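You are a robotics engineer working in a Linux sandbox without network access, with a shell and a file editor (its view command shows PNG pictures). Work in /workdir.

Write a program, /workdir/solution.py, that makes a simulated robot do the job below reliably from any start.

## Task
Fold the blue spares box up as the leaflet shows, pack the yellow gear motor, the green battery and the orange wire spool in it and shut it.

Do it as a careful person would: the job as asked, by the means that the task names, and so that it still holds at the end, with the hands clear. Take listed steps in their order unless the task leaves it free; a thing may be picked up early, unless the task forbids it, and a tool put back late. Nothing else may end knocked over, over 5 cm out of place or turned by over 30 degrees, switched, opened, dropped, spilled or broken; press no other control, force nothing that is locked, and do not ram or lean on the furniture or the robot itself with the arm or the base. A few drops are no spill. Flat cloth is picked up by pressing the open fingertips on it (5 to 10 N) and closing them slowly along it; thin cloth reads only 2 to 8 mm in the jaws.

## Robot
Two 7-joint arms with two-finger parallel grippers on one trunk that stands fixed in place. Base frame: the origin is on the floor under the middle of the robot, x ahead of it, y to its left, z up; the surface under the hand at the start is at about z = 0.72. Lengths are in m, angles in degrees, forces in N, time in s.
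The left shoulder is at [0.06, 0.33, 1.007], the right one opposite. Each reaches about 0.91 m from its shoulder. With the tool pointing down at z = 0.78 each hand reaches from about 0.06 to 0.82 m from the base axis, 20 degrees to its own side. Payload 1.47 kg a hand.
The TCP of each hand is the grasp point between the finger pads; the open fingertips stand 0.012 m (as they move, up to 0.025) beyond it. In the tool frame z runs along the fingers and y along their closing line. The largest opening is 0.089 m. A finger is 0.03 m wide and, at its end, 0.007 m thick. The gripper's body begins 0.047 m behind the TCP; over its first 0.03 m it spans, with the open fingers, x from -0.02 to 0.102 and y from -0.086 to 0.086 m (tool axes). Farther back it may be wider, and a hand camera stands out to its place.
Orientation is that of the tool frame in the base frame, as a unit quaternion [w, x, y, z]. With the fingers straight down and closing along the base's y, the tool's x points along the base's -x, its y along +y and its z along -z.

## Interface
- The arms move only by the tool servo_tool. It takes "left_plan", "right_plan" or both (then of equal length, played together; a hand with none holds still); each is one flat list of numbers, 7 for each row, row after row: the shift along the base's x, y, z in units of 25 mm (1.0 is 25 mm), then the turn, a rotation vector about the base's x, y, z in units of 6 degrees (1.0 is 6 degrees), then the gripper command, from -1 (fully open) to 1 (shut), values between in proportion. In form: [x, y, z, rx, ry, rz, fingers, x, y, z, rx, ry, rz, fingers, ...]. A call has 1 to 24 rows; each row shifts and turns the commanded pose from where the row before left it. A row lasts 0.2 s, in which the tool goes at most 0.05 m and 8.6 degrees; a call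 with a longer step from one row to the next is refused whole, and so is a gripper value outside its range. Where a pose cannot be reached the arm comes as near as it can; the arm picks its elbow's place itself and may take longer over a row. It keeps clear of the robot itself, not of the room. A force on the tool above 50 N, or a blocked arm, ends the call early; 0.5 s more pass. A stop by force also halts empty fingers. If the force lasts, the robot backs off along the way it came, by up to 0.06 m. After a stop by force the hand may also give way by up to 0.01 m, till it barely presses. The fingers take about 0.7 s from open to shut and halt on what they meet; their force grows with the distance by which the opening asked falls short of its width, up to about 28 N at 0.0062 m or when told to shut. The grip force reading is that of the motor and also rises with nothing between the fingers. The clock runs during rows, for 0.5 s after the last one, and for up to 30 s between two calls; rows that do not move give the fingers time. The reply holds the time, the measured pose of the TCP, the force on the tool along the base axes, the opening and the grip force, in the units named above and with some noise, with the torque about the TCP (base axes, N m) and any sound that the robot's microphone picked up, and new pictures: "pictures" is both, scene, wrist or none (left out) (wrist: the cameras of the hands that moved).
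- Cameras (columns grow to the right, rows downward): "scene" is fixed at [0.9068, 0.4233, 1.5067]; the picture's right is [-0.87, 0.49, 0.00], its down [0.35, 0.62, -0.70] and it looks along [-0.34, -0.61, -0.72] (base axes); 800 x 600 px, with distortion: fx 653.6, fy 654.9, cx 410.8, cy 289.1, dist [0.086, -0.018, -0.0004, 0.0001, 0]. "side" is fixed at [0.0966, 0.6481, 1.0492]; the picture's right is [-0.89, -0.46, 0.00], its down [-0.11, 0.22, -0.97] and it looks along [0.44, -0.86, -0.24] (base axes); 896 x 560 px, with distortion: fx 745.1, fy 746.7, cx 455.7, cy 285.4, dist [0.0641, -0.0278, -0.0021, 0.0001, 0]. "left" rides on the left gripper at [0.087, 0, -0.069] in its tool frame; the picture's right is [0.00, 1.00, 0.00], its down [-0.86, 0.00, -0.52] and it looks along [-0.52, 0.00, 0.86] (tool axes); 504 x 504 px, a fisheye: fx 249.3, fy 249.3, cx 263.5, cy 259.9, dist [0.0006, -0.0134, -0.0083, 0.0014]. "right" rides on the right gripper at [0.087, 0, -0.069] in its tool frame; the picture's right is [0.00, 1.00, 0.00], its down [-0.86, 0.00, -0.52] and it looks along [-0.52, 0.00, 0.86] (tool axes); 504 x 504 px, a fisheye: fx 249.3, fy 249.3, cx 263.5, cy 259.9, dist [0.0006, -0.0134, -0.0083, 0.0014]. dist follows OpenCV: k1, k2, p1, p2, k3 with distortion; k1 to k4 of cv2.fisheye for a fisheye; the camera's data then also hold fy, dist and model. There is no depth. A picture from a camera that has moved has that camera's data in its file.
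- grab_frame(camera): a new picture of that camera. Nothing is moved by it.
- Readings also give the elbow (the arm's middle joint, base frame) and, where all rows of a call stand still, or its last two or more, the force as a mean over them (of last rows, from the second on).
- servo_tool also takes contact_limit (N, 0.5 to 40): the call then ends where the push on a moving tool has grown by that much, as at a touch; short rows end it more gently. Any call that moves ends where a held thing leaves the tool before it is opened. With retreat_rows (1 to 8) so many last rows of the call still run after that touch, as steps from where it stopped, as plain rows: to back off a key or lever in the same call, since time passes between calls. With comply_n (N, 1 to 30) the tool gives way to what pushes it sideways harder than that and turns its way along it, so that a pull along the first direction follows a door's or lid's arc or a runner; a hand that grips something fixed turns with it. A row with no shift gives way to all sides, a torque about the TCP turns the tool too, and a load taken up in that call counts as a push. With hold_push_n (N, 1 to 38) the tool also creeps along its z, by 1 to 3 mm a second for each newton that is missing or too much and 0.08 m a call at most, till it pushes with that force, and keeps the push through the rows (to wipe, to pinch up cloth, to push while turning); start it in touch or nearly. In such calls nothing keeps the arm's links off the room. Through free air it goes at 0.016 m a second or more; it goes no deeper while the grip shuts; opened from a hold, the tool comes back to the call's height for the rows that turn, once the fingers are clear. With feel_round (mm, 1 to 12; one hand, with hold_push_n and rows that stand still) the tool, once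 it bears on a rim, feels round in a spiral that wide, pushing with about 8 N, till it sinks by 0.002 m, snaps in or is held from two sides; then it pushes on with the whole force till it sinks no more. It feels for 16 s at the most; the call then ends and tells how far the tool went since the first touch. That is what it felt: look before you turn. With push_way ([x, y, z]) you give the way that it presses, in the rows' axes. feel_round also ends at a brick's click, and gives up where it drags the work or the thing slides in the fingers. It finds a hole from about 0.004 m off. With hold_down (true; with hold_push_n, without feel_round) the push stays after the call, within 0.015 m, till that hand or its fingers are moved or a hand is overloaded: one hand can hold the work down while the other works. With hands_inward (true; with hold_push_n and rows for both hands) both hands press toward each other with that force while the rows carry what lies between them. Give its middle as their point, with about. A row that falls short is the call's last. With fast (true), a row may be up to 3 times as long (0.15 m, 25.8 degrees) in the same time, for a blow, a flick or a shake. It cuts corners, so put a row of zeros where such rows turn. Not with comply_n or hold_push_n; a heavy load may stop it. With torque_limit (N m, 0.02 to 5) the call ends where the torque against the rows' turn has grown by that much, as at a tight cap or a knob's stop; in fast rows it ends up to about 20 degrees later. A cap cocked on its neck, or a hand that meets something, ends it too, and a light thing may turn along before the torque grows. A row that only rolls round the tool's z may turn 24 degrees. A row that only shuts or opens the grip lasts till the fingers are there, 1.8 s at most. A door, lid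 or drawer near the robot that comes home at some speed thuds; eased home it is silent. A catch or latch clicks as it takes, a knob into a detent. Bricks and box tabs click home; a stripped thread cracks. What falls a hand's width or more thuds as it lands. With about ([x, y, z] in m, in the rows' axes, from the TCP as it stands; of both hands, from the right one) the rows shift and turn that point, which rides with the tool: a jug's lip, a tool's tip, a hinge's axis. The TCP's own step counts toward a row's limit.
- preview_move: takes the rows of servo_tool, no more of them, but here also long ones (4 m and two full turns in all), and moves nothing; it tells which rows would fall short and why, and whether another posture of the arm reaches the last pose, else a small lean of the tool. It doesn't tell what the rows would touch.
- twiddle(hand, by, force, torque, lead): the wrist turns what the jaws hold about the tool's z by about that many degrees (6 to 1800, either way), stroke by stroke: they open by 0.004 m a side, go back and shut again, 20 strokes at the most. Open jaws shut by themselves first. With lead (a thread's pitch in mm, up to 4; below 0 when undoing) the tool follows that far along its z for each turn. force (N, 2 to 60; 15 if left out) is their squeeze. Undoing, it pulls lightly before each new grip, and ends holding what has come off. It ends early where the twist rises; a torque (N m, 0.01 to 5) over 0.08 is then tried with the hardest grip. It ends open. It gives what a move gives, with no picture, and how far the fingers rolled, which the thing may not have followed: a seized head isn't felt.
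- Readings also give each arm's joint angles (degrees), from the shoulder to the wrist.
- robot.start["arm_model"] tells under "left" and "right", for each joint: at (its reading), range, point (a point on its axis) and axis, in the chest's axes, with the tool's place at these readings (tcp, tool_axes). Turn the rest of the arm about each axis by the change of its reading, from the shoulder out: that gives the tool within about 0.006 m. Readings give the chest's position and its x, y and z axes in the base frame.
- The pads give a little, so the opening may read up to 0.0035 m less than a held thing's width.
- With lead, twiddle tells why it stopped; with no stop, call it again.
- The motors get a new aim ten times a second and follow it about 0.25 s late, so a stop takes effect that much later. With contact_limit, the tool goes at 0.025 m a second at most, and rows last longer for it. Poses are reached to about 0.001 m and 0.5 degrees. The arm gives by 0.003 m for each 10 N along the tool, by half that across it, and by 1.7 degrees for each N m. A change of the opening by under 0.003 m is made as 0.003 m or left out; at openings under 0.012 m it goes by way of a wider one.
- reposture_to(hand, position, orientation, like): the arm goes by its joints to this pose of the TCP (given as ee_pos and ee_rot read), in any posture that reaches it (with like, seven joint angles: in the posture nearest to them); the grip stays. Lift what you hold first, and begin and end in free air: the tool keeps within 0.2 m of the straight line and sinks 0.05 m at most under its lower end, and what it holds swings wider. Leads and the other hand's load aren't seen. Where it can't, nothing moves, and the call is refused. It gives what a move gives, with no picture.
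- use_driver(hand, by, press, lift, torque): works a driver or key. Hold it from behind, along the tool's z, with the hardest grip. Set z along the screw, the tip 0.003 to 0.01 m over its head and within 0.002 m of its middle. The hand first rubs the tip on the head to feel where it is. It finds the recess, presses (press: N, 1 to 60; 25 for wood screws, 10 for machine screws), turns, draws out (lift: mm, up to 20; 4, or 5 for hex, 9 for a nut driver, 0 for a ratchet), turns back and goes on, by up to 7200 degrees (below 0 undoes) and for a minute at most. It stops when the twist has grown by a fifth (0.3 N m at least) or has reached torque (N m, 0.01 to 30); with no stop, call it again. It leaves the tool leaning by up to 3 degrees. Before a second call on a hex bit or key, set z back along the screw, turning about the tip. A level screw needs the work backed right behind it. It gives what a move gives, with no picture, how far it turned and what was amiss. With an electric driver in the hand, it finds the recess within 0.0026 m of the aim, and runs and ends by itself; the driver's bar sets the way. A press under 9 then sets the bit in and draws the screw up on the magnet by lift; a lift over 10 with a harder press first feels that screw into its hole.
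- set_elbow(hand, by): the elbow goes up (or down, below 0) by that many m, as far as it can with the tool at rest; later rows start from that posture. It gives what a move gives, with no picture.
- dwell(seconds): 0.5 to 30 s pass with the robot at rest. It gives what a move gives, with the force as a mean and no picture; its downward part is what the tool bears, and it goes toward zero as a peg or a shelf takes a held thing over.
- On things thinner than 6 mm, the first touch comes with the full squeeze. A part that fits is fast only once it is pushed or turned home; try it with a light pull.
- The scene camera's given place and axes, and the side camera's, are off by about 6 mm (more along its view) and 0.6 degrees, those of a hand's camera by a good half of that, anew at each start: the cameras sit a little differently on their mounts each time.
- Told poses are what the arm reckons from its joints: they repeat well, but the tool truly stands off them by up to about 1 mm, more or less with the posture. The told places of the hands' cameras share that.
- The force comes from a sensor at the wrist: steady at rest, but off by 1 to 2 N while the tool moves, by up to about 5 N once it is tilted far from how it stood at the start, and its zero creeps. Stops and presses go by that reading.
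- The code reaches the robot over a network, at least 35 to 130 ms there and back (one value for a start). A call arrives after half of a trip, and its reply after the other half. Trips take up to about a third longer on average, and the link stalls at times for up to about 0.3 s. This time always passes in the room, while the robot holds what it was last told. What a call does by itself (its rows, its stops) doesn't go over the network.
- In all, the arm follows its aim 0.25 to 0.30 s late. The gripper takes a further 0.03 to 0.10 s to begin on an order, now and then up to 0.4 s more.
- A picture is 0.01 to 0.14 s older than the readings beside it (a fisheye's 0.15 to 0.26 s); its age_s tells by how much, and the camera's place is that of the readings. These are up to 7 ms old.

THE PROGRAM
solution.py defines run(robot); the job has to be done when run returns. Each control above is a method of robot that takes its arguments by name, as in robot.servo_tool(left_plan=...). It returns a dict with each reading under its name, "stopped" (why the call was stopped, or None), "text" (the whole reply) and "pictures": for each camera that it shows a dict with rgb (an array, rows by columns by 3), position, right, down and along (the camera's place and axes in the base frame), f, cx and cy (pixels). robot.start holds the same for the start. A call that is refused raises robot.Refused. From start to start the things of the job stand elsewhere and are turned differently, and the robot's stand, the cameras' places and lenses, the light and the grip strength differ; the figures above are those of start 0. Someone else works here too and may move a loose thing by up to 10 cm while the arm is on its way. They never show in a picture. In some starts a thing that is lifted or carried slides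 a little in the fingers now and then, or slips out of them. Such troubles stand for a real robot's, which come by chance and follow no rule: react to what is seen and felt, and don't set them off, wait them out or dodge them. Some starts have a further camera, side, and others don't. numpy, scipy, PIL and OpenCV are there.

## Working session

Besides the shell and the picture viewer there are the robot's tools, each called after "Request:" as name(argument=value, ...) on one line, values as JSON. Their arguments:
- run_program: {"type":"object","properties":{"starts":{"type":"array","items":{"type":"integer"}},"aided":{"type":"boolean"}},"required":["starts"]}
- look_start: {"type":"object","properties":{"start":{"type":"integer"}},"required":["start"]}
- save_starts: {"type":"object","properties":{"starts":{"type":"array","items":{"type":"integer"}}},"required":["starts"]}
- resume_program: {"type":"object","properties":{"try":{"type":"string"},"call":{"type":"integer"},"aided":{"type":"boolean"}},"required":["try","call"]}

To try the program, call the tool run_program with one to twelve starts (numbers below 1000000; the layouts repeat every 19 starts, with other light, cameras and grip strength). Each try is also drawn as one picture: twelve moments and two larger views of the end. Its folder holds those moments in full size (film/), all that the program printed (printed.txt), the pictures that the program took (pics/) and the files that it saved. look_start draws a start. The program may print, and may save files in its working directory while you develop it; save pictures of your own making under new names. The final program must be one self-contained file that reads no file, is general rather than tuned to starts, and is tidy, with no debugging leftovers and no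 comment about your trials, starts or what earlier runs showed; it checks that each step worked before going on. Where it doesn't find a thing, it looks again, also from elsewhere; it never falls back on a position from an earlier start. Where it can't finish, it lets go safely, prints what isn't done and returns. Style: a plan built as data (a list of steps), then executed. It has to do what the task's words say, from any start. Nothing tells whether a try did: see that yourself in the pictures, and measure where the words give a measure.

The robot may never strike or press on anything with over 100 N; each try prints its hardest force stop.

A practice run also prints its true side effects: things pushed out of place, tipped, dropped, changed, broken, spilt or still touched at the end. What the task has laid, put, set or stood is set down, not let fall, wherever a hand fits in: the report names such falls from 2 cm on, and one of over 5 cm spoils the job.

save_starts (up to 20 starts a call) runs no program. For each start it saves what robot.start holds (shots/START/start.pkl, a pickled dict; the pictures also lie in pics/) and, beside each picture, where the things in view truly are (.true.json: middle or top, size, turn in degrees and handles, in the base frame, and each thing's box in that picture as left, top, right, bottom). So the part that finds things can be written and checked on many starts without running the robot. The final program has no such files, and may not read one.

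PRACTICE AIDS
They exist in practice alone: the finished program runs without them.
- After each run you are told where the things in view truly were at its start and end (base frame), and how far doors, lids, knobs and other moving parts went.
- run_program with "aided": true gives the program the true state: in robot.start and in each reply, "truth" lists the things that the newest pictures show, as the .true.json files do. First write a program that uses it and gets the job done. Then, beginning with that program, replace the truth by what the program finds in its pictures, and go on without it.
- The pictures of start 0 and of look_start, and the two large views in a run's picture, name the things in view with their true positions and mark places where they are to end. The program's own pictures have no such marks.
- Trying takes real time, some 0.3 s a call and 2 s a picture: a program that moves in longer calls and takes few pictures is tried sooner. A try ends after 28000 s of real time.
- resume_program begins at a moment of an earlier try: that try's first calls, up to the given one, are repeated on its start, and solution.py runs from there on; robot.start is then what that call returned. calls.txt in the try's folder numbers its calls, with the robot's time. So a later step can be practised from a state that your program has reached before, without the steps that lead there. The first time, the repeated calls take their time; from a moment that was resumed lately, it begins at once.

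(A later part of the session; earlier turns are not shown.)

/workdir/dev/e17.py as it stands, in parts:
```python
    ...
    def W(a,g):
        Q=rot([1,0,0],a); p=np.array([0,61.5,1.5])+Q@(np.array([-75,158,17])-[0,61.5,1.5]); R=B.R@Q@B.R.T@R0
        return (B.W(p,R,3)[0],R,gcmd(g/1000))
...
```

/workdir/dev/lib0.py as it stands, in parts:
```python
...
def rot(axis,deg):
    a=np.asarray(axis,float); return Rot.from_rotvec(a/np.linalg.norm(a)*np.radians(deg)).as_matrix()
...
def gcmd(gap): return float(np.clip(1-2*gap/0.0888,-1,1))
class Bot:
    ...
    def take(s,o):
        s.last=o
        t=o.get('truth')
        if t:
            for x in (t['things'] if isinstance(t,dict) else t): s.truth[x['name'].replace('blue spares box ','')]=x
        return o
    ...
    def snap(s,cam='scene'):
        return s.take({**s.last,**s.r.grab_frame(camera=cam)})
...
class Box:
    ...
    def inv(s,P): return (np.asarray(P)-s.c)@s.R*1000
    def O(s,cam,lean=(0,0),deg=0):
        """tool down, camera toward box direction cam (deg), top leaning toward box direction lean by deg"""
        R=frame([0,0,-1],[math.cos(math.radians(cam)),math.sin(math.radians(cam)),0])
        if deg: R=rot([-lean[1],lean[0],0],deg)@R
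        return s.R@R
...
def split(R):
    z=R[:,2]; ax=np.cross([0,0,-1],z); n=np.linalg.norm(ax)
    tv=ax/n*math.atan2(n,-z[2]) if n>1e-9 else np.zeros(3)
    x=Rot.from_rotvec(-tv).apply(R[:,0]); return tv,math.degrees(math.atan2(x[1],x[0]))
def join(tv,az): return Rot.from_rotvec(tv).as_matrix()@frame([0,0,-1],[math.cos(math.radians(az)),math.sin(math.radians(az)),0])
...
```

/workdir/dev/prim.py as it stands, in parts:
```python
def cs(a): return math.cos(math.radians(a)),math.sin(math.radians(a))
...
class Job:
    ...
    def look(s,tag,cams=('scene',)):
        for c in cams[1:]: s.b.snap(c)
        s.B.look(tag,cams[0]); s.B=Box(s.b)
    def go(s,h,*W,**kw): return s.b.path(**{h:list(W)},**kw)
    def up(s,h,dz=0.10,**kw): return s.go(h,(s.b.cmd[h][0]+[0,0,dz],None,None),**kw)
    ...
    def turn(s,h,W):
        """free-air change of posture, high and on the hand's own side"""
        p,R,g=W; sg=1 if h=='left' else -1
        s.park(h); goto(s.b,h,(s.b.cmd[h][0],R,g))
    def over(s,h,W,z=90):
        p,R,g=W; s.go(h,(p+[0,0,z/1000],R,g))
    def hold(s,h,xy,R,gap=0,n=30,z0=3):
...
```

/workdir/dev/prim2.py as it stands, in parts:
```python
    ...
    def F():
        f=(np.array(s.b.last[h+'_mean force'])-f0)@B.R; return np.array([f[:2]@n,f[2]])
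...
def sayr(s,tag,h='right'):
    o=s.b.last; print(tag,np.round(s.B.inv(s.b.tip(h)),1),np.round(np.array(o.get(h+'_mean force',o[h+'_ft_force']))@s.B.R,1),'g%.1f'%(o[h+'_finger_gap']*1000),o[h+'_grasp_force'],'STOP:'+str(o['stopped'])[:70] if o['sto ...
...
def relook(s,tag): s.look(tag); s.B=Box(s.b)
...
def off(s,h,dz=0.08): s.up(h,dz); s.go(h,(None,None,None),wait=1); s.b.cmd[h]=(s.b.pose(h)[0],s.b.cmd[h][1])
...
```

```bash
cd /workdir
cat > dev/e18.py <<'E'
K=('back wall','lid','left lid wing','right lid wing','lid flap','left back ear','right back ear')
def run(robot):
    s=Job(robot); B=s.B; h='left'; s.look('0')
    RH=B.O(0,(0,-1),40); R=B.O(90,(0,1),40)
    s.turn('right',(None,RH,1.0)); s.turn(h,(None,R,1.0)); s.go(h,(None,None,1.0),wait=3)
    s.hold('right',(0,-57),RH,n=20,z0=44); sayr(s,'hold')
    L=lambda u,z,R=R:B.W((0,61.5+u,z),R,0,(-15,0,0))
    s.over(h,L(170,30),80); s.go(h,L(170,30),L(123,33),step=0.01); s.look('under')
    for a in (25,40,55,70,82,90):
        c,n=cs(a); s.go(h,L(127*c+1.5*n,1.5+127*n-1.5*c),step=0.008,wait=2); sayr(s,a,h)
        if a in(55,90): s.look('')
    for a in (15,30,45,52,58,63,68,73,77,81,85,88,90,92):
        c,n=cs(a); Ra=B.O(90,(0,1),40-a*0.2)
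        low=max(0,30*(math.sin(math.radians(40-a*0.2))*n-math.cos(math.radians(40-a*0.2))*c))
        o=s.go(h,L(-85*n+(1.5+low)*c,43.5+85*c+(1.5+low)*n,Ra),step=0.004,wait=2); sayr(s,a,h)
        if a in(30,52,63,73,81,88,92): s.look('')
    s.r.dwell(seconds=8)
    s.up(h,0.02); s.look('rel'); s.up(h,0.12); s.look('rel'); off(s,'right'); s.r.dwell(seconds=5); s.look('',('scene','side'))
E
cat dev/lib0.py dev/prim.py dev/prim2.py dev/e18.py > solution.py; tail -1 runs/033_start11/calls.txt
```

```text
408 744.4 s grab_frame
```

Request:
resume_program(try="runs/033_start11", call=408, aided=true)

```text
start 11: the program ran to its end; ended at 824 s after 56 calls; force stops 0; side effects: none; picture: runs/034_start11/film.png
truly, at the start (base frame, m): blue spares box middle [0.48, -0.029, 0.721], turned -16.0 degrees; yellow gear motor middle [0.617, -0.308, 0.735], turned 180.0 degrees; blue spares box inside top [0.481, -0.027, 0.723], turned -16.0 degrees; green battery middle [0.531, -0.306, 0.733], turned 90.0 degrees; orange wire spool middle [0.444, -0.305, 0.738], turned 90.0 degrees; blue spares box back wall middle [0.503, 0.051, 0.721], turned to -0.0 degrees (shut 90.0, open 0.0); blue spares box left back ear middle [0.404, 0.077, 0.721], turned to 0.0 degrees (shut 90.0, open 0.0); blue spares box left side middle [0.382, -0.001, 0.721], turned to 0.0 degrees (shut 90.0, open 0.0); blue spares box lid middle [0.523, 0.125, 0.721], turned to -0.0 degrees (shut 90.0, open 0.0); blue spares box front wall middle [0.458, -0.108, 0.721], turned to -0.0 degrees (shut 90.0, open 0.0); blue spares box left lid wing middle [0.435, 0.152, 0.721], turned to 0.0 degrees (shut 90.0, open 0.0); blue spares box right back ear middle [0.6, 0.022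, 0.721], turned to 0.0 degrees (shut 90.0, open 0.0); blue spares box right side middle [0.579, -0.056, 0.721], turned to 0.0 degrees (shut 90.0, open 0.0); blue spares box left front ear middle [0.359, -0.082, 0.721], turned to -0.0 degrees (shut 90.0, open 0.0); blue spares box wall top middle [0.452, -0.131, 0.721], turned to -0.0 degrees (shut 90.0, open 0.0); blue spares box right lid wing middle [0.613, 0.102, 0.721], turned to 0.0 degrees (shut 90.0, open 0.0)
truly, at the end (base frame, m): blue spares box middle [0.476, -0.041, 0.721], turned -15.0 degrees; yellow gear motor middle [0.617, -0.308, 0.735], turned 180.0 degrees; blue spares box inside top [0.476, -0.039, 0.723], turned -15.0 degrees; green battery middle [0.531, -0.306, 0.733], turned 90.0 degrees; orange wire spool middle [0.444, -0.305, 0.738], turned 90.0 degrees; blue spares box lid flap middle [0.487, 0.002, 0.855], turned to 102.2 degrees (shut 90.0, open 0.0); blue spares box wall top middle [0.461, -0.097, 0.762], turned to 93.9 degrees (shut 90.0, open 0.0); blue spares box front wall middle [0.46, -0.101, 0.742], turned to 89.3 degrees (shut 90.0, open 0.0); blue spares box inner wall middle [0.462, -0.094, 0.742], turned to 85.1 degrees (shut 90.0, open 0.0); blue spares box lid middle [0.495, 0.03, 0.808], turned to 53.3 degrees (shut 90.0, open 0.0); blue spares box left side middle [0.398, -0.02, 0.742], turned to 91.4 degrees (shut 90.0, open 0.0); blue spares box right lid wing middle [0.563, -0.004, 0.807], turned to 97.5 degrees (shut 90.0, open 0.0); blue spares box left lid wing middle [0.416, 0.035, 0.807], turned to 90.0 degrees (shut 90.0, open 0.0); blue spares box right side middle [0.555, -0.061, 0.742], turned to 89.7 degrees (shut 90.0, open 0.0); blue spares box left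 back ear middle [0.435, 0.03, 0.741], turned to 90.7 degrees (shut 90.0, open 0.0); blue spares box right back ear middle [0.547, 0.002, 0.742], turned to 87.1 degrees (shut 90.0, open 0.0)
truly, parts that move: blue spares box back wall turns from 90 (shut) to 0 (open) degrees: -0 at the start, -0.1 to 90.7 on the way, 85 at the end; blue spares box left back ear turns from 90 (shut) to 0 (open) degrees: 0 at the start, 0 to 156.4 on the way, 90.7 at the end; blue spares box left side turns from 90 (shut) to 0 (open) degrees: 0 at the start, 0 to 91.5 on the way, 91.4 at the end; blue spares box lid turns from 90 (shut) to 0 (open) degrees: -0 at the start, -0.8 to 90.2 on the way, 53.3 at the end; blue spares box front wall turns from 90 (shut) to 0 (open) degrees: -0 at the start, -0 to 90.6 on the way, 89.3 at the end; blue spares box left lid wing turns from 90 (shut) to 0 (open) degrees: 0 at the start, 0 to 104.2 on the way, 90 at the end; blue spares box right back ear turns from 90 (shut) to 0 (open) degrees: 0 at the start, 0 to 90.5 on the way, 87.1 at the end; blue spares box right side turns from 90 (shut) to 0 (open) degrees: 0 at the start, 0 to 89.8 on the way, 89.7 at the end
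0 [24.7, -0.8, 90.0, 102.4, 93.0, 87.1] [0. 0. 1.]
hold [  0.5 -56.5  45. ] [-0.2 -0.4 19.9] g0.0 22.5 
under [24.7, -0.8, 90.0, 97.6, 102.4, 93.0, 87.1] [1. 1. 2.]
25 [ -0.4 189.1  43.7] [ 0.1  0.1 -0.4] g0.0 23.1 
40 [ -0.5 171.1  72.1] [ 0.   0.2 -0.4] g0.0 22.0 
55 [ -0.4 146.9  94.6] [-0.   0.5 -0.4] g0.0 22.8 
 [49.5, 3.2, 90.0, 97.6, 102.4, 93.0, 87.1] [1. 1. 4.]
70 [ -0.5 118.2 110. ] [ 0.3  0.7 -0.4] g0.0 22.7 
82 [ -0.7  92.3 116.8] [ 0.5  0.8 -0.3] g0.0 21.4 
90 [ -0.4  74.9 118.2] [-0.6  1.1 -0.3] g0.0 21.8 
 [82.1, 7.4, 90.0, 97.6, 102.4, 93.0, 88.9] [1. 1. 5.]
15 [ -0.7  53.2 116.7] [-0.4  1.3  0.1] g0.0 22.3 
30 [ -0.6  33.4 109. ] [0.4 1.7 0.7] g0.0 21.9 
 [90.7, 26.6, 90.0, 97.5, 102.4, 93.0, 88.9] [1. 1. 5.]
45 [-0.8 15.5 96. ] [0.  1.7 0.5] g0.0 22.4 
52 [-0.8  9.1 89. ] [-0.1  1.2  0.6] g0.0 22.0 
 [90.7, 50.5, 90.0, 97.5, 102.3, 93.0, 90.5] [1. 1. 4.]
58 [-0.3  3.9 82.5] [0.  1.3 0.7] g0.0 22.3 
63 [-0.9  0.3 76.3] [0.6 1.8 1.4] g0.0 21.7 
 [90.7, 62.3, 90.0, 97.5, 102.3, 93.0, 90.5] [1. 1. 3.]
68 [-0.9 -2.3 72.2] [-0.5  1.6  1.2] g0.0 21.7 
73 [-0.2 -4.3 67.9] [0.8 1.  1.4] g0.0 21.5 
 [90.7, 71.3, 90.0, 97.5, 102.3, 93.0, 90.5] [1. 1. 2.]
77 [-0.5 -5.5 63.8] [0.1 0.7 1.3] g0.0 22.0 
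81 [-0.5 -7.4 59.8] [-0.5  0.8  1.1] g0.0 22.3 
 [90.6, 79.4, 90.0, 97.5, 102.3, 93.0, 90.4] [1. 1. 2.]
85 [-0.4 -8.1 56.1] [0.6 0.2 1.3] g0.0 22.0 
88 [-0.1 -9.4 52.8] [-0.4  0.5  1.3] g0.0 21.7 
 [90.6, 86.3, 90.0, 97.5, 102.3, 93.0, 90.4] [1. 1. 2.]
90 [-0.3 -9.3 50.3] [ 0.5 -0.3  1.2] g0.0 21.7 
92 [ -0.9 -10.   48.8] [0.5 0.6 1.3] g0.0 21.8 
 [90.6, 90.2, 90.0, 97.5, 102.3, 93.0, 90.4] [1. 1. 2.]
rel [85.0, 78.3, 90.0, 97.5, 102.2, 90.7, 90.4] [1. 1. 1.]
rel [85.0, 53.4, 90.0, 97.5, 102.2, 90.7, 87.2] [1. 1. 2.]
 [85.0, 53.3, 90.0, 97.5, 102.2, 90.7, 87.1] [0. 0. 1.]
 [85.0, 53.3, 90.0, 97.5, 102.2, 90.7, 87.1] [0. 0. 1.]
```

```bash
cd /workdir
python - <<'E'
import re
s=open('/workdir/dev/lib0.py').read()
s=s.replace("""        s.last=o
        t=o.get('truth')""","""        if o is not getattr(s,'last',None) and o.get('text')!=getattr(s,'last',{}).get('text'):
            for l in o['text'].split('\\n'):
                if 'heard' in l: print('   >>',l[:80],o['time_s'])
        s.last=o
        t=o.get('truth')""")
open('/workdir/dev/lib0.py','w').write(s)
E
cat > dev/e19.py <<'E'
K=('back wall','lid','left lid wing','right lid wing','lid flap','left back ear','right back ear')
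def run(robot):
    s=Job(robot); B=s.B; h='left'; s.look('0'); print(s.b.truth['lid'],s.b.truth['back wall'],s.b.truth['lid flap'])
    RH=B.O(0,(0,-1),40); R=B.O(90,(0,1),25)
    s.turn(h,(None,R,1.0))
    s.hold('right',(0,-57),RH,n=20,z0=44); sayr(s,'hold')
    L=lambda u,z,R=R:B.W((0,61.5+u,z),R,0,(-15,0,0))
    def W(a):
        c,n=cs(a); low=max(0,30*(math.sin(math.radians(25))*n-math.cos(math.radians(25))*c))
        return L(-85*n+(1.5+low)*c,43.5+85*c+(1.5+low)*n)
    s.over(h,W(40),50); s.go(h,*[W(a) for a in range(40,91,5)],step=0.006,wait=2); s.look('')
    for a in (92,94,95.5,97,98.5,100,101.5,103):
        o=s.go(h,W(a),step=0.004,wait=2); sayr(s,a,h); s.look('')
        if s.b.F(h)[2]>22: break
    s.b.take(s.r.dwell(seconds=8))
    s.up(h,0.02); s.look('rel'); s.up(h,0.12); s.look('rel'); off(s,'right'); s.b.take(s.r.dwell(seconds=5)); s.look('',('scene','side'))
E
cat dev/lib0.py dev/prim.py dev/prim2.py dev/e19.py > solution.py; tail -1 runs/034_start11/calls.txt
```

```text
464 823.6 s grab_frame
```

Request:
resume_program(try="runs/034_start11", call=464, aided=true)

```text
start 11: the program crashed; ended at 824 s after 1 calls; force stops 0; side effects: none; picture: runs/035_start11/film.png
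truly, at the start (base frame, m): blue spares box middle [0.48, -0.029, 0.721], turned -16.0 degrees; yellow gear motor middle [0.617, -0.308, 0.735], turned 180.0 degrees; blue spares box inside top [0.481, -0.027, 0.723], turned -16.0 degrees; green battery middle [0.531, -0.306, 0.733], turned 90.0 degrees; orange wire spool middle [0.444, -0.305, 0.738], turned 90.0 degrees; blue spares box back wall middle [0.503, 0.051, 0.721], turned to -0.0 degrees (shut 90.0, open 0.0); blue spares box left back ear middle [0.404, 0.077, 0.721], turned to 0.0 degrees (shut 90.0, open 0.0); blue spares box left side middle [0.382, -0.001, 0.721], turned to 0.0 degrees (shut 90.0, open 0.0); blue spares box lid middle [0.523, 0.125, 0.721], turned to -0.0 degrees (shut 90.0, open 0.0); blue spares box front wall middle [0.458, -0.108, 0.721], turned to -0.0 degrees (shut 90.0, open 0.0); blue spares box left lid wing middle [0.435, 0.152, 0.721], turned to 0.0 degrees (shut 90.0, open 0.0); blue spares box right back ear middle [0.6, 0.022, 0.721], turned to 0.0 degrees (shut 90.0, open 0.0); blue spares box right side middle [0.579, -0.056, 0.721], turned to 0.0 degrees (shut 90.0, open 0.0); blue spares box left front ear middle [0.359, -0.082, 0.721], turned to -0.0 degrees (shut 90.0, open 0.0); blue spares box wall top middle [0.452, -0.131, 0.721], turned to -0.0 degrees (shut 90.0, open 0.0); blue spares box right lid wing middle [0.613, 0.102, 0.721], turned to 0.0 degrees (shut 90.0, open 0.0)
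truly, at the end (base frame, m): blue spares box middle [0.476, -0.041, 0.721], turned -15.0 degrees; yellow gear motor middle [0.617, -0.308, 0.735], turned 180.0 degrees; blue spares box inside top [0.476, -0.039, 0.723], turned -15.0 degrees; green battery middle [0.531, -0.306, 0.733], turned 90.0 degrees; orange wire spool middle [0.444, -0.305, 0.738], turned 90.0 degrees; blue spares box lid flap middle [0.487, 0.002, 0.855], turned to 102.2 degrees (shut 90.0, open 0.0); blue spares box wall top middle [0.461, -0.097, 0.762], turned to 93.9 degrees (shut 90.0, open 0.0); blue spares box front wall middle [0.46, -0.101, 0.742], turned to 89.3 degrees (shut 90.0, open 0.0); blue spares box inner wall middle [0.462, -0.094, 0.742], turned to 85.1 degrees (shut 90.0, open 0.0); blue spares box lid middle [0.495, 0.03, 0.808], turned to 53.3 degrees (shut 90.0, open 0.0); blue spares box left side middle [0.398, -0.02, 0.742], turned to 91.4 degrees (shut 90.0, open 0.0); blue spares box right lid wing middle [0.563, -0.004, 0.807], turned to 97.5 degrees (shut 90.0, open 0.0); blue spares box left lid wing middle [0.416, 0.035, 0.807], turned to 90.0 degrees (shut 90.0, open 0.0); blue spares box right side middle [0.555, -0.061, 0.742], turned to 89.7 degrees (shut 90.0, open 0.0); blue spares box left back ear middle [0.435, 0.03, 0.741], turned to 90.7 degrees (shut 90.0, open 0.0); blue spares box right back ear middle [0.547, 0.002, 0.742], turned to 87.1 degrees (shut 90.0, open 0.0)
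truly, parts that move: blue spares box back wall turns from 90 (shut) to 0 (open) degrees: -0 at the start, -0 to 90.7 on the way, 85 at the end; blue spares box left back ear turns from 90 (shut) to 0 (open) degrees: 0 at the start, 0 to 93 on the way, 90.7 at the end; blue spares box left side turns from 90 (shut) to 0 (open) degrees: 0 at the start, 0 to 91.4 on the way, 91.4 at the end; blue spares box lid turns from 90 (shut) to 0 (open) degrees: -0 at the start, -0.8 to 90.2 on the way, 53.3 at the end; blue spares box front wall turns from 90 (shut) to 0 (open) degrees: -0 at the start, -0 to 90.3 on the way, 89.3 at the end; blue spares box left lid wing turns from 90 (shut) to 0 (open) degrees: 0 at the start, 0 to 90 on the way, 90 at the end; blue spares box right back ear turns from 90 (shut) to 0 (open) degrees: 0 at the start, 0 to 90.5 on the way, 87.1 at the end; blue spares box right side turns from 90 (shut) to 0 (open) degrees: 0 at the start, 0 to 89.8 on the way, 89.7 at the end
0 [53.3, 90.0, 97.5, 102.2, 90.7, 87.1] [0. 0. 1.]
Traceback (most recent call last):
  File "solution.py", line 341, in run
    s=Job(robot); B=s.B; h='left'; s.look('0'); print(s.b.truth['lid'],s.b.truth['back wall'],s.b.truth['lid flap'])
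                                                                       ~~~~~~~~~^^^^^^^^^^^^^
KeyError: 'back wall'
```

```bash
cd /workdir; sed -i "s/print(s.b.truth\['lid'\],s.b.truth\['back wall'\],s.b.truth\['lid flap'\])/print(s.b.truth['lid'],s.b.truth['lid flap'])/" dev/e19.py; cat dev/lib0.py dev/prim.py dev/prim2.py dev/e19.py > solution.py
```

```text
(no output)
```

Request:
resume_program(try="runs/034_start11", call=464, aided=true)

```text
start 11: the program ran to its end; ended at 876 s after 40 calls; force stops 0; side effects: none; picture: runs/036_start11/film.png
truly, at the start (base frame, m): blue spares box middle [0.48, -0.029, 0.721], turned -16.0 degrees; yellow gear motor middle [0.617, -0.308, 0.735], turned 180.0 degrees; blue spares box inside top [0.481, -0.027, 0.723], turned -16.0 degrees; green battery middle [0.531, -0.306, 0.733], turned 90.0 degrees; orange wire spool middle [0.444, -0.305, 0.738], turned 90.0 degrees; blue spares box back wall middle [0.503, 0.051, 0.721], turned to -0.0 degrees (shut 90.0, open 0.0); blue spares box left back ear middle [0.404, 0.077, 0.721], turned to 0.0 degrees (shut 90.0, open 0.0); blue spares box left side middle [0.382, -0.001, 0.721], turned to 0.0 degrees (shut 90.0, open 0.0); blue spares box lid middle [0.523, 0.125, 0.721], turned to -0.0 degrees (shut 90.0, open 0.0); blue spares box front wall middle [0.458, -0.108, 0.721], turned to -0.0 degrees (shut 90.0, open 0.0); blue spares box left lid wing middle [0.435, 0.152, 0.721], turned to 0.0 degrees (shut 90.0, open 0.0); blue spares box right back ear middle [0.6, 0.022, 0.721], turned to 0.0 degrees (shut 90.0, open 0.0); blue spares box right side middle [0.579, -0.056, 0.721], turned to 0.0 degrees (shut 90.0, open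 0.0); blue spares box left front ear middle [0.359, -0.082, 0.721], turned to -0.0 degrees (shut 90.0, open 0.0); blue spares box wall top middle [0.452, -0.131, 0.721], turned to -0.0 degrees (shut 90.0, open 0.0); blue spares box right lid wing middle [0.613, 0.102, 0.721], turned to 0.0 degrees (shut 90.0, open 0.0)
truly, at the end (base frame, m): blue spares box middle [0.476, -0.041, 0.721], turned -15.0 degrees; yellow gear motor middle [0.617, -0.308, 0.735], turned 180.0 degrees; blue spares box inside top [0.477, -0.039, 0.723], turned -15.0 degrees; green battery middle [0.531, -0.306, 0.733], turned 90.0 degrees; orange wire spool middle [0.444, -0.305, 0.738], turned 90.0 degrees; blue spares box wall top middle [0.462, -0.097, 0.762], turned to 93.9 degrees (shut 90.0, open 0.0); blue spares box lid flap middle [0.494, 0.028, 0.857], turned to 102.7 degrees (shut 90.0, open 0.0); blue spares box front wall middle [0.461, -0.1, 0.742], turned to 89.3 degrees (shut 90.0, open 0.0); blue spares box inner wall middle [0.463, -0.093, 0.742], turned to 85.1 degrees (shut 90.0, open 0.0); blue spares box lid middle [0.499, 0.046, 0.805], turned to 51.7 degrees (shut 90.0, open 0.0); blue spares box left side middle [0.398, -0.02, 0.742], turned to 91.3 degrees (shut 90.0, open 0.0); blue spares box right lid wing middle [0.568, 0.013, 0.807], turned to 97.5 degrees (shut 90.0, open 0.0); blue spares box left lid wing middle [0.421, 0.051, 0.807], turned to 90.0 degrees (shut 90.0, open 0.0); blue spares box right side middle [0.555, -0.061, 0.742], turned to 89.7 degrees (shut 90.0, open 0.0); blue spares box left back ear middle [0.435, 0.03, 0.741], turned to 90.7 degrees (shut 90.0, open 0.0); blue spares box right back ear middle [0.548, 0.002, 0.742], turned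 to 87.1 degrees (shut 90.0, open 0.0)
truly, parts that move: blue spares box back wall turns from 90 (shut) to 0 (open) degrees: -0 at the start, -0 to 40 on the way, 40 at the end; blue spares box left back ear turns from 90 (shut) to 0 (open) degrees: 0 at the start, 0 to 90.7 on the way, 90.7 at the end; blue spares box left side turns from 90 (shut) to 0 (open) degrees: 0 at the start, 0 to 91.4 on the way, 91.3 at the end; blue spares box lid turns from 90 (shut) to 0 (open) degrees: -0 at the start, -0 to 72.6 on the way, 51.7 at the end; blue spares box front wall turns from 90 (shut) to 0 (open) degrees: -0 at the start, -0 to 89.6 on the way, 89.3 at the end; blue spares box left lid wing turns from 90 (shut) to 0 (open) degrees: 0 at the start, 0 to 90 on the way, 90 at the end; blue spares box right back ear turns from 90 (shut) to 0 (open) degrees: 0 at the start, 0 to 87.1 on the way, 87.1 at the end; blue spares box right side turns from 90 (shut) to 0 (open) degrees: 0 at the start, 0 to 89.7 on the way, 89.7 at the end
0 [53.3, 90.0, 97.5, 102.2, 90.7, 87.1] [0. 0. 1.]
{'name': 'blue spares box lid', 'centre': [0.495, 0.03, 0.808], 'moves': 'turns', 'axis': [0.97, -0.25, 0.0], 'pivot': [0.498, 0.044, 0.754], 'now': 53.3, 'shut_open': [90.0, 0.0]} {'name': 'blue spares box lid flap', 'centre': [0.487, 0.002, 0.855], 'handles': [[0.485, -0.006, 0.852]], 'moves': 'turns', 'axis': [0.97, -0.25, 0.0], 'pivot': [0.491, 0.016, 0.863], 'now': 102.2, 'shut_open': [90.0, 0.0]}
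hold [  0.3 -56.6  44.7] [ 0.2 -0.1 19.6] g0.0 22.5 
 [34.4, 72.4, 90.0, 97.5, 133.6, 90.7, 87.1] [0. 0. 1.]
92 [  0.6 -10.6  48.2] [0.  0.  0.3] g0.0 22.6 
 [38.6, 52.4, 90.0, 97.5, 112.0, 90.7, 87.1] [0. 0. 2.]
94 [  0.5 -10.5  46.2] [-0.   0.   1.3] g0.0 22.7 
 [38.4, 53.2, 90.0, 97.5, 113.1, 90.7, 87.1] [0. 0. 1.]
95.5 [ -0.2 -11.6  44.5] [0.4 0.2 1. ] g0.0 22.7 
 [37.5, 55.2, 90.0, 97.5, 114.8, 90.7, 87.1] [0. 0. 1.]
97 [  0.4 -11.7  43. ] [-0.6  0.1  1.3] g0.0 23.5 
 [36.7, 56.7, 90.0, 97.5, 116.4, 90.7, 87.1] [0. 0. 1.]
98.5 [  0.2 -11.6  41.4] [0.  0.2 1.6] g0.0 23.0 
 [35.0, 58.8, 90.0, 97.5, 116.9, 90.7, 87.1] [0. 0. 1.]
100 [  0.5 -11.4  39.8] [0.4 0.2 1.8] g0.0 23.3 
 [33.5, 60.7, 90.0, 97.5, 117.5, 90.7, 87.1] [0. 0. 1.]
101.5 [  0.6 -11.8  38.2] [-0.5  0.   1.1] g0.0 23.1 
 [33.0, 61.9, 90.0, 97.5, 119.9, 90.7, 87.1] [0. 0. 1.]
103 [  0.7 -12.2  36.2] [-0.1 -0.   1.5] g0.0 23.0 
 [33.2, 62.4, 90.0, 97.5, 122.7, 90.7, 87.1] [0. 0. 1.]
rel [40.0, 51.9, 90.0, 97.5, 104.6, 90.7, 87.1] [0. 0. 2.]
rel [40.0, 51.8, 90.0, 97.5, 102.8, 90.7, 87.1] [0. 0. 2.]
 [40.0, 51.7, 90.0, 97.5, 102.7, 90.7, 87.1] [0. 0. 1.]
 [40.0, 51.7, 90.0, 97.5, 102.7, 90.7, 87.1] [0. 0. 1.]
```

```bash
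cd /workdir
tail -16 runs/034_start11/calls.txt
cat >> dev/prim2.py <<'E'
def brief(s,tag,keys,cam='scene'):
    o=s.b.snap(cam); t=o['truth']; t=t['things'] if isinstance(t,dict) else t; fresh={x['name'].replace('blue spares box ','') for x in t}
    print(tag,' '.join('%s%s'%(s.b.truth[k]['now'],'' if k in fresh else '?') if k in s.b.truth else '-' for k in keys),np.round(s.B.inv(s.b.truth['blue spares box']['centre'])),*(['lidpivot',np.round(s.B.inv(s.b.truth['lid']['pivot']))] if 'lid' in keys and 'lid' in fresh else []))
E
cat > dev/e19.py <<'E'
K=('back wall','lid','left lid wing','right lid wing','lid flap','left back ear','right back ear')
def run(robot):
    s=Job(robot); B=s.B; h='left'; s.look('0')
    for i in range(10):
        o=s.up(h,-0.002,wait=2); sayr(s,i,h); s.look('')
        if s.b.F(h)[2]>22: break
    s.b.take(s.r.dwell(seconds=8))
    s.up(h,0.02); s.look('rel'); s.up(h,0.12); s.look('rel'); off(s,'right'); s.b.take(s.r.dwell(seconds=5)); s.look('',('scene','side'))
E
cat dev/lib0.py dev/prim.py dev/prim2.py dev/e19.py > solution.py
```

```text
449 799.5 s servo_tool
450 800.7 s servo_tool
451 800.8 s grab_frame
452 802.1 s servo_tool
453 803.3 s servo_tool
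454 803.4 s grab_frame
455 812.0 s dwell
456 813.7 s servo_tool
457 813.8 s grab_frame
458 815.4 s servo_tool
459 815.5 s grab_frame
460 816.8 s servo_tool
461 817.8 s servo_tool
462 823.4 s dwell
463 823.5 s grab_frame
464 823.6 s grab_frame
```

Request:
resume_program(try="runs/034_start11", call=454, aided=true)

```text
start 11: the program ran to its end; ended at 835 s after 27 calls; force stops 0; side effects: none; picture: runs/037_start11/film.png
truly, at the start (base frame, m): blue spares box middle [0.48, -0.029, 0.721], turned -16.0 degrees; yellow gear motor middle [0.617, -0.308, 0.735], turned 180.0 degrees; blue spares box inside top [0.481, -0.027, 0.723], turned -16.0 degrees; green battery middle [0.531, -0.306, 0.733], turned 90.0 degrees; orange wire spool middle [0.444, -0.305, 0.738], turned 90.0 degrees; blue spares box back wall middle [0.503, 0.051, 0.721], turned to -0.0 degrees (shut 90.0, open 0.0); blue spares box left back ear middle [0.404, 0.077, 0.721], turned to 0.0 degrees (shut 90.0, open 0.0); blue spares box left side middle [0.382, -0.001, 0.721], turned to 0.0 degrees (shut 90.0, open 0.0); blue spares box lid middle [0.523, 0.125, 0.721], turned to -0.0 degrees (shut 90.0, open 0.0); blue spares box front wall middle [0.458, -0.108, 0.721], turned to -0.0 degrees (shut 90.0, open 0.0); blue spares box left lid wing middle [0.435, 0.152, 0.721], turned to 0.0 degrees (shut 90.0, open 0.0); blue spares box right back ear middle [0.6, 0.022, 0.721], turned to 0.0 degrees (shut 90.0, open 0.0); blue spares box right side middle [0.579, -0.056, 0.721], turned to 0.0 degrees (shut 90.0, open 0.0); blue spares box left front ear middle [0.359, -0.082, 0.721], turned to -0.0 degrees (shut 90.0, open 0.0); blue spares box wall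 top middle [0.452, -0.131, 0.721], turned to -0.0 degrees (shut 90.0, open 0.0); blue spares box right lid wing middle [0.613, 0.102, 0.721], turned to 0.0 degrees (shut 90.0, open 0.0)
truly, at the end (base frame, m): blue spares box middle [0.476, -0.041, 0.721], turned -15.0 degrees; yellow gear motor middle [0.617, -0.308, 0.735], turned 180.0 degrees; blue spares box inside top [0.477, -0.04, 0.723], turned -15.0 degrees; green battery middle [0.531, -0.306, 0.733], turned 90.0 degrees; orange wire spool middle [0.444, -0.305, 0.738], turned 90.0 degrees; blue spares box lid flap middle [0.487, -0.004, 0.853], turned to 102.3 degrees (shut 90.0, open 0.0); blue spares box wall top middle [0.461, -0.098, 0.762], turned to 93.9 degrees (shut 90.0, open 0.0); blue spares box front wall middle [0.46, -0.101, 0.742], turned to 89.3 degrees (shut 90.0, open 0.0); blue spares box inner wall middle [0.462, -0.094, 0.742], turned to 85.1 degrees (shut 90.0, open 0.0); blue spares box lid middle [0.495, 0.026, 0.808], turned to 56.0 degrees (shut 90.0, open 0.0); blue spares box right lid wing middle [0.563, -0.009, 0.806], turned to 97.5 degrees (shut 90.0, open 0.0); blue spares box left lid wing middle [0.417, 0.032, 0.805], turned to 90.0 degrees (shut 90.0, open 0.0); blue spares box left side middle [0.398, -0.02, 0.742], turned to 91.3 degrees (shut 90.0, open 0.0); blue spares box right side middle [0.555, -0.063, 0.742], turned to 89.8 degrees (shut 90.0, open 0.0); blue spares box left back ear middle [0.436, 0.03, 0.741], turned to 90.3 degrees (shut 90.0, open 0.0); blue spares box right back ear middle [0.548, 0.0, 0.742], turned to 87.1 degrees (shut 90.0, open 0.0)
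truly, parts that move: blue spares box back wall turns from 90 (shut) to 0 (open) degrees: -0 at the start, -0 to 90.9 on the way, 87.6 at the end; blue spares box left back ear turns from 90 (shut) to 0 (open) degrees: 0 at the start, 0 to 94.4 on the way, 90.3 at the end; blue spares box left side turns from 90 (shut) to 0 (open) degrees: 0 at the start, 0 to 91.4 on the way, 91.3 at the end; blue spares box lid turns from 90 (shut) to 0 (open) degrees: -0 at the start, -0.8 to 93.4 on the way, 56 at the end; blue spares box front wall turns from 90 (shut) to 0 (open) degrees: -0 at the start, -0 to 90.3 on the way, 89.3 at the end; blue spares box left lid wing turns from 90 (shut) to 0 (open) degrees: 0 at the start, 0 to 90 on the way, 90 at the end; blue spares box right back ear turns from 90 (shut) to 0 (open) degrees: 0 at the start, 0 to 90.5 on the way, 87.1 at the end; blue spares box right side turns from 90 (shut) to 0 (open) degrees: 0 at the start, 0 to 89.8 on the way, 89.8 at the end
0 90.6 90.2 90.0 97.5 102.3 93.0 - [0. 0. 2.] lidpivot [-1. 61. 43.]
0 [ -1.1 -11.6  46.7] [0.1 0.  1.2] g0.0 22.1 
 90.6 92.1 90.0 97.5 102.3 93.0 - [0. 0. 1.] lidpivot [-1. 61. 43.]
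1 [ -1.5 -11.4  45.3] [0.2 0.2 2.6] g0.0 21.7 
 90.6 93.2 90.0 97.5 102.3 93.0 - [0. 0. 1.] lidpivot [-1. 61. 42.]
2 [ -1.5 -11.4  45.2] [-1.3  0.8  5.6] g0.0 21.9 
 90.6 93.2 90.0 97.5 102.3 93.0 - [0. 0. 1.] lidpivot [-1. 61. 42.]
3 [ -1.4 -11.5  45. ] [-3.1  1.5  9.2] g0.0 21.5 
 90.7 93.2 90.0 97.5 102.5 93.0 - [0. 0. 1.] lidpivot [ 0. 61. 42.]
4 [ -1.3 -11.5  44.9] [-4.9  2.3 13. ] g0.0 22.4 
 90.7 93.2 90.0 97.5 102.8 93.0 - [0. 0. 1.] lidpivot [ 0. 61. 42.]
5 [ -1.2 -11.6  44.8] [-6.8  3.1 16.6] g0.0 22.0 
 90.8 93.2 90.0 97.5 103.2 93.0 - [0. 0. 1.] lidpivot [ 0. 61. 42.]
6 [ -0.8 -11.6  44.7] [-8.7  3.8 20.3] g0.0 21.9 
 90.8 93.2 90.0 97.5 103.8 93.5 - [0. 0. 1.] lidpivot [ 0. 61. 42.]
7 [ -0.6 -11.6  44.6] [-10.5   4.6  23.9] g0.0 21.9 
 90.9 93.2 90.0 97.5 104.5 94.4 - [0. 0. 1.] lidpivot [ 0. 61. 42.]
rel 87.6 89.2 90.0 97.5 102.3 93.2 - [ 1. -1.  1.] lidpivot [ 2. 63. 42.]
rel 87.6? 56.0 90.0 97.5 102.3 90.3 87.2 [ 1. -1.  2.] lidpivot [ 2. 86. 34.]
 87.6? 56.0 90.0 97.5 102.3 90.3 87.1 [-1. -1.  1.] lidpivot [ 1. 85. 34.]
 87.6? 56.0 90.0 97.5 102.3 90.3 87.1 [-1. -1.  1.] lidpivot [ 1. 85. 34.]
```

```bash
cd /workdir
sed -n 1,200p runs/033_start11/calls.txt | tail -52 | awk '{printf "%s:%s:%s ", $1,$2,$4}'
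cat > dev/e20.py <<'E'
K=('back wall','lid','left lid wing','right lid wing','lid flap','left back ear','right back ear')
TUCK=85
def run(robot):
    s=Job(robot); B=s.B; h='left'; s.look('0')
    R=B.O(90); W=lambda y,z:B.W((0,y,z),R,0,(15,0,0))
    s.over(h,W(200,22),60); s.go(h,W(200,22)); y=213
    for i in range(8):
        s.go(h,W(y,22),step=0.003,wait=2); s.look('%.1f'%y); a=s.b.truth['lid flap']['now']
        if a<TUCK+0.7: break
        y+=min(4,(a-TUCK)*0.5)
    s.r.dwell(seconds=9); s.go(h,W(205,22),W(205,100)); s.look('tuck')
    R0=B.O(90,(0,1),45); G=24
    s.turn(h,(None,R0,gcmd(G/1000)))
    def W(a,g):
        Q=rot([1,0,0],a); p=np.array([0,61.5,1.5])+Q@(np.array([-75,158,17])-[0,61.5,1.5]); R=B.R@Q@B.R.T@R0
        return (B.W(p,R,3)[0],R,gcmd(g/1000))
    s.over(h,W(0,G),60); s.go(h,W(0,G),wait=1); s.go(h,W(0,0),wait=5)
    s.go(h,*[W(a,0) for a in range(5,61,5)]); s.r.dwell(seconds=6); s.go(h,*[W(a,0) for a in range(55,34,-5)],wait=2); s.look('')
    s.go(h,W(35,G),wait=4); s.go(h,(s.b.cmd[h][0]-s.b.cmd[h][1][:,2]*0.07,None,None)); s.up(h,0.05); off(s,'right',0.1); relook(s,'rel'); B=s.B
    RH=B.O(0,(0,-1),40); R=B.O(90,(0,1),40)
    s.turn(h,(None,R,1.0)); s.go(h,(None,None,1.0),wait=3)
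    s.hold('right',(0,-57),RH,n=20,z0=44); sayr(s,'hold')
    L=lambda u,z,R=R:B.W((0,61.5+u,z),R,0,(-15,0,0))
    s.over(h,L(170,30),80); s.go(h,L(170,30),L(123,33),step=0.01)
    s.go(h,*[L(127*cs(a)[0]+1.5*cs(a)[1],1.5+127*cs(a)[1]) for a in range(25,91,5)],step=0.008)
    for a in (15,30,45,58,68,73,76,79,82,85,88,90,92,94):
        c,n=cs(a); Ra=B.O(90,(0,1),40-a*0.2)
        low=max(0,30*(math.sin(math.radians(40-a*0.2))*n-math.cos(math.radians(40-a*0.2))*c))
        o=s.go(h,L(-85*n+(1.5+low)*c,43.5+85*c+(1.5+low)*n,Ra),step=0.004,wait=2)
        if a>70: sayr(s,a,h); s.look('')
        if s.b.F(h)[2]>20: break
    s.b.take(s.r.dwell(seconds=2))
    s.up(h,0.02); s.look('rel'); s.up(h,0.12); s.look('rel'); off(s,'right'); s.b.take(s.r.dwell(seconds=5)); s.look('',('scene','side'))
E
cat dev/lib0.py dev/prim.py dev/prim2.py dev/e20.py > solution.py
```

```text
149:303.6:servo_tool 150:305.0:servo_tool 151:306.4:servo_tool 152:307.9:servo_tool 153:310.9:servo_tool 154:314.1:servo_tool 155:318.8:dwell 156:320.0:servo_tool 157:323.4:servo_tool 158:326.6:servo_tool 159:331.2:dwell 160:332.5:servo_tool 161:332.6:grab_frame 162:333.4:servo_tool 163:334.6:servo_tool 164:335.6:servo_tool 165:337.3:servo_tool 166:338.3:servo_tool 167:339.8:servo_tool 168:341.2:servo_tool 169:342.6:servo_tool 170:344.1:servo_tool 171:345.9:servo_tool 172:347.5:servo_tool 173:349.2:servo_tool 174:350.7:servo_tool 175:352.1:servo_tool 176:353.6:servo_tool 177:355.1:servo_tool 178:356.6:servo_tool 179:358.2:servo_tool 180:359.8:servo_tool 181:361.5:servo_tool 182:363.1:servo_tool 183:364.8:servo_tool 184:366.4:servo_tool 185:368.0:servo_tool 186:369.6:servo_tool 187:371.3:servo_tool 188:372.9:servo_tool 189:374.5:servo_tool 190:376.2:servo_tool 191:377.8:servo_tool 192:379.4:servo_tool 193:384.9:servo_tool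 194:390.3:servo_tool 195:391.1:servo_tool 196:391.2:grab_frame 197:392.9:servo_tool 198:393.0:grab_frame 199:394.5:servo_tool 200:394.6:grab_frame 
```

```bash
cd /workdir; tail -52 runs/033_start11/calls.txt | awk '{printf "%s:%s:%s ", $1,$2,$4}'
```

```text
357:665.6:grab_frame 358:665.8:grab_frame 359:667.2:servo_tool 360:670.1:servo_tool 361:671.1:reposture_to 362:672.3:servo_tool 363:673.3:servo_tool 364:674.2:reposture_to 365:676.3:servo_tool 366:677.9:servo_tool 367:679.0:servo_tool 368:680.4:servo_tool 369:681.9:servo_tool 370:683.3:servo_tool 371:684.7:servo_tool 372:686.4:servo_tool 373:687.6:servo_tool 374:693.2:servo_tool 375:699.8:dwell 376:699.9:grab_frame 377:702.9:servo_tool 378:703.0:grab_frame 379:704.1:servo_tool 380:705.2:servo_tool 381:706.8:servo_tool 382:708.6:reposture_to 383:710.2:servo_tool 384:711.4:servo_tool 385:713.7:servo_tool 386:713.8:grab_frame 387:715.3:servo_tool 388:716.7:servo_tool 389:716.8:grab_frame 390:718.3:servo_tool 391:719.7:servo_tool 392:721.1:servo_tool 393:721.3:grab_frame 394:722.8:servo_tool 395:724.3:servo_tool 396:725.4:servo_tool 397:726.2:servo_tool 398:726.3:grab_frame 399:733.9:dwell 400:737.1:servo_tool 401:737.2:grab_frame 402:739.1:servo_tool 403:740.5:servo_tool 404:741.7:servo_tool 405:743.1:servo_tool 406:744.2:servo_tool 407:744.3:grab_frame 408:744.4:grab_frame 
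```

Request:
resume_program(try="runs/033_start11", call=379, aided=true)

```text
start 11: the program ran to its end; ended at 807 s after 61 calls; force stops 0; side effects: none; picture: runs/038_start11/film.png
truly, at the start (base frame, m): blue spares box middle [0.48, -0.029, 0.721], turned -16.0 degrees; yellow gear motor middle [0.617, -0.308, 0.735], turned 180.0 degrees; blue spares box inside top [0.481, -0.027, 0.723], turned -16.0 degrees; green battery middle [0.531, -0.306, 0.733], turned 90.0 degrees; orange wire spool middle [0.444, -0.305, 0.738], turned 90.0 degrees; blue spares box back wall middle [0.503, 0.051, 0.721], turned to -0.0 degrees (shut 90.0, open 0.0); blue spares box left back ear middle [0.404, 0.077, 0.721], turned to 0.0 degrees (shut 90.0, open 0.0); blue spares box left side middle [0.382, -0.001, 0.721], turned to 0.0 degrees (shut 90.0, open 0.0); blue spares box lid middle [0.523, 0.125, 0.721], turned to -0.0 degrees (shut 90.0, open 0.0); blue spares box front wall middle [0.458, -0.108, 0.721], turned to -0.0 degrees (shut 90.0, open 0.0); blue spares box left lid wing middle [0.435, 0.152, 0.721], turned to 0.0 degrees (shut 90.0, open 0.0); blue spares box right back ear middle [0.6, 0.022, 0.721], turned to 0.0 degrees (shut 90.0, open 0.0); blue spares box right side middle [0.579, -0.056, 0.721], turned to 0.0 degrees (shut 90.0, open 0.0); blue spares box left front ear middle [0.359, -0.082, 0.721], turned to -0.0 degrees (shut 90.0, open 0.0); blue spares box wall top middle [0.452, -0.131, 0.721], turned to -0.0 degrees (shut 90.0, open 0.0); blue spares box right lid wing middle [0.613, 0.102, 0.721], turned to 0.0 degrees (shut 90.0, open 0.0)
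truly, at the end (base frame, m): blue spares box middle [0.476, -0.044, 0.721], turned -16.0 degrees; yellow gear motor middle [0.617, -0.308, 0.735], turned 180.0 degrees; blue spares box inside top [0.476, -0.043, 0.723], turned -16.0 degrees; green battery middle [0.531, -0.306, 0.733], turned 90.0 degrees; orange wire spool middle [0.444, -0.305, 0.738], turned 90.0 degrees; blue spares box wall top middle [0.46, -0.101, 0.762], turned to 93.6 degrees (shut 90.0, open 0.0); blue spares box front wall middle [0.459, -0.104, 0.742], turned to 89.3 degrees (shut 90.0, open 0.0); blue spares box lid flap middle [0.499, 0.039, 0.868], turned to 85.9 degrees (shut 90.0, open 0.0); blue spares box inner wall middle [0.461, -0.097, 0.742], turned to 85.4 degrees (shut 90.0, open 0.0); blue spares box left side middle [0.398, -0.022, 0.742], turned to 91.4 degrees (shut 90.0, open 0.0); blue spares box right side middle [0.554, -0.067, 0.742], turned to 89.7 degrees (shut 90.0, open 0.0); blue spares box lid middle [0.502, 0.048, 0.809], turned to 33.6 degrees (shut 90.0, open 0.0); blue spares box right lid wing middle [0.57, 0.013, 0.813], turned to 97.5 degrees (shut 90.0, open 0.0); blue spares box left lid wing middle [0.424, 0.054, 0.813], turned to 90.5 degrees (shut 90.0, open 0.0); blue spares box left back ear middle [0.436, 0.026, 0.741], turned to 93.1 degrees (shut 90.0, open 0.0); blue spares box right back ear middle [0.548, -0.003, 0.742], turned to 87.1 degrees (shut 90.0, open 0.0)
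truly, parts that move: blue spares box back wall turns from 90 (shut) to 0 (open) degrees: -0 at the start, -0.1 to 90.8 on the way, 49.2 at the end; blue spares box left back ear turns from 90 (shut) to 0 (open) degrees: 0 at the start, 0 to 156.4 on the way, 93.1 at the end; blue spares box left side turns from 90 (shut) to 0 (open) degrees: 0 at the start, 0 to 91.5 on the way, 91.4 at the end; blue spares box lid turns from 90 (shut) to 0 (open) degrees: -0 at the start, -0 to 62.5 on the way, 33.6 at the end; blue spares box front wall turns from 90 (shut) to 0 (open) degrees: -0 at the start, -0 to 90.6 on the way, 89.3 at the end; blue spares box left lid wing turns from 90 (shut) to 0 (open) degrees: 0 at the start, 0 to 104.2 on the way, 90.5 at the end; blue spares box right back ear turns from 90 (shut) to 0 (open) degrees: 0 at the start, 0 to 92.1 on the way, 87.1 at the end; blue spares box right side turns from 90 (shut) to 0 (open) degrees: 0 at the start, 0 to 89.7 on the way, 89.7 at the end
0 0.0 -0.0 96.2 - 102.4 93.2 86.7 [0. 0. 1.] lidpivot [ -1. 102.   2.]
213.0 0.0? -0.0 96.2 97.6 91.3 93.1 86.7 [0. 0. 1.] lidpivot [ -1. 102.   2.]
216.2 0.0? -0.0 96.2 97.6 84.5 93.1 86.7 [0. 0. 1.] lidpivot [ -1. 102.   2.]
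tuck 0.0 -0.0 96.2? 97.6 84.5 93.1 86.7 [0. 0. 1.] lidpivot [ -1. 102.   2.]
 34.9 0.2 90.5 97.6? 84.5 93.1 87.0 [ 1. -1.  1.] lidpivot [ 2. 95. 25.]
rel 25.9 0.1 90.5 97.6? 84.5 93.1 87.0 [-0. -3.  1.] lidpivot [ 0. 95. 19.]
hold [  0.3 -56.   45. ] [-0.3 -0.3 20. ] g0.0 22.6 
73 [ 0.5  0.7 74.4] [-7.2 10.3 13.7] g0.0 22.1 
 90.8 62.3 90.5 97.5 83.7 93.1 92.0 [1. 0. 2.] lidpivot [ 1. 60. 43.]
76 [ 1.   0.5 74. ] [-9.8 13.6 19. ] g0.0 21.5 
 90.8 62.4 90.5 97.5 83.3 93.1 92.1 [ 1. -1.  2.] lidpivot [ 2. 61. 43.]
79 [ 1.3  0.4 74.1] [-10.9  15.3  22.5] g0.0 21.9 
 90.8 62.5 90.5 97.5 83.1 93.1 92.1 [ 1. -1.  1.] lidpivot [ 2. 61. 43.]
rel 90.6 60.2 90.5 97.5 85.9 93.1 90.0 [ 2. -0.  1.] lidpivot [ 3. 60. 42.]
rel 49.2 33.6 90.5 97.5? 85.9 93.1 87.2 [ 2. -0.  1.] lidpivot [ 3. 88. 33.]
 49.2? 33.6 90.5 97.5 85.9 93.1 87.1 [ 2. -0.  1.] lidpivot [ 3. 88. 33.]
 49.2? 33.6 90.5 97.5 85.9 93.1 87.1 [ 2. -0.  1.] lidpivot [ 3. 88. 33.]
```

```bash
cd /workdir; cat > dev/e21.py <<'E'
K=('back wall','lid','left lid wing','right lid wing','lid flap','left back ear','right back ear')
def run(robot):
    s=Job(robot); B=s.B; h='left'; s.look('0')
    RH=B.O(-90,(0,-1),20); R=B.O(90,(0,1),40)
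    s.turn('right',(None,RH,1.0)); s.turn(h,(None,R,1.0))
    G=lambda y,z:B.W((0,y,z),RH,0,(-15,0,0))
    s.over('right',G(-51.5,55),50); s.go('right',G(-51.5,55),wait=2); s.go('right',G(-51.5,40),step=0.002,contact_limit=4); s.up('right',-0.003,wait=2); sayr(s,'hold')
    L=lambda u,z,R=R:B.W((0,61.5+u,z),R,0,(-15,0,0))
    s.over(h,L(120,60),80); s.go(h,L(120,60))
    s.go(h,*[L(112*cs(a)[0]+1.5*cs(a)[1],1.5+112*cs(a)[1]) for a in range(35,91,5)],step=0.008)
    for a in (15,30,45,55,60,65,70,73,76,79,82,85,88,90,92,94,96):
        c,n=cs(a); t=40-a*0.1; Ra=B.O(90,(0,1),t)
        low=max(0,30*(math.sin(math.radians(t))*n-math.cos(math.radians(t))*c))
        o=s.go(h,L(-70*n+(1.5+low)*c,43.5+70*c+(1.5+low)*n,Ra),step=0.004,wait=2)
        if a>50: sayr(s,a,h); s.look('')
        if a==82: s.go('right',(s.b.cmd['right'][0]+B.R@[0,-0.004,0],None,None),wait=1)
        if s.b.F(h)[2]>20: break
    s.b.take(s.r.dwell(seconds=2))
    s.up(h,0.02); s.look('rel'); s.up(h,0.12); s.look('rel'); off(s,'right'); s.b.take(s.r.dwell(seconds=5)); s.look('',('scene','side'))
E
cat dev/lib0.py dev/prim.py dev/prim2.py dev/e21.py > solution.py; tail -1 runs/038_start11/calls.txt
```

```text
440 806.7 s grab_frame
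```

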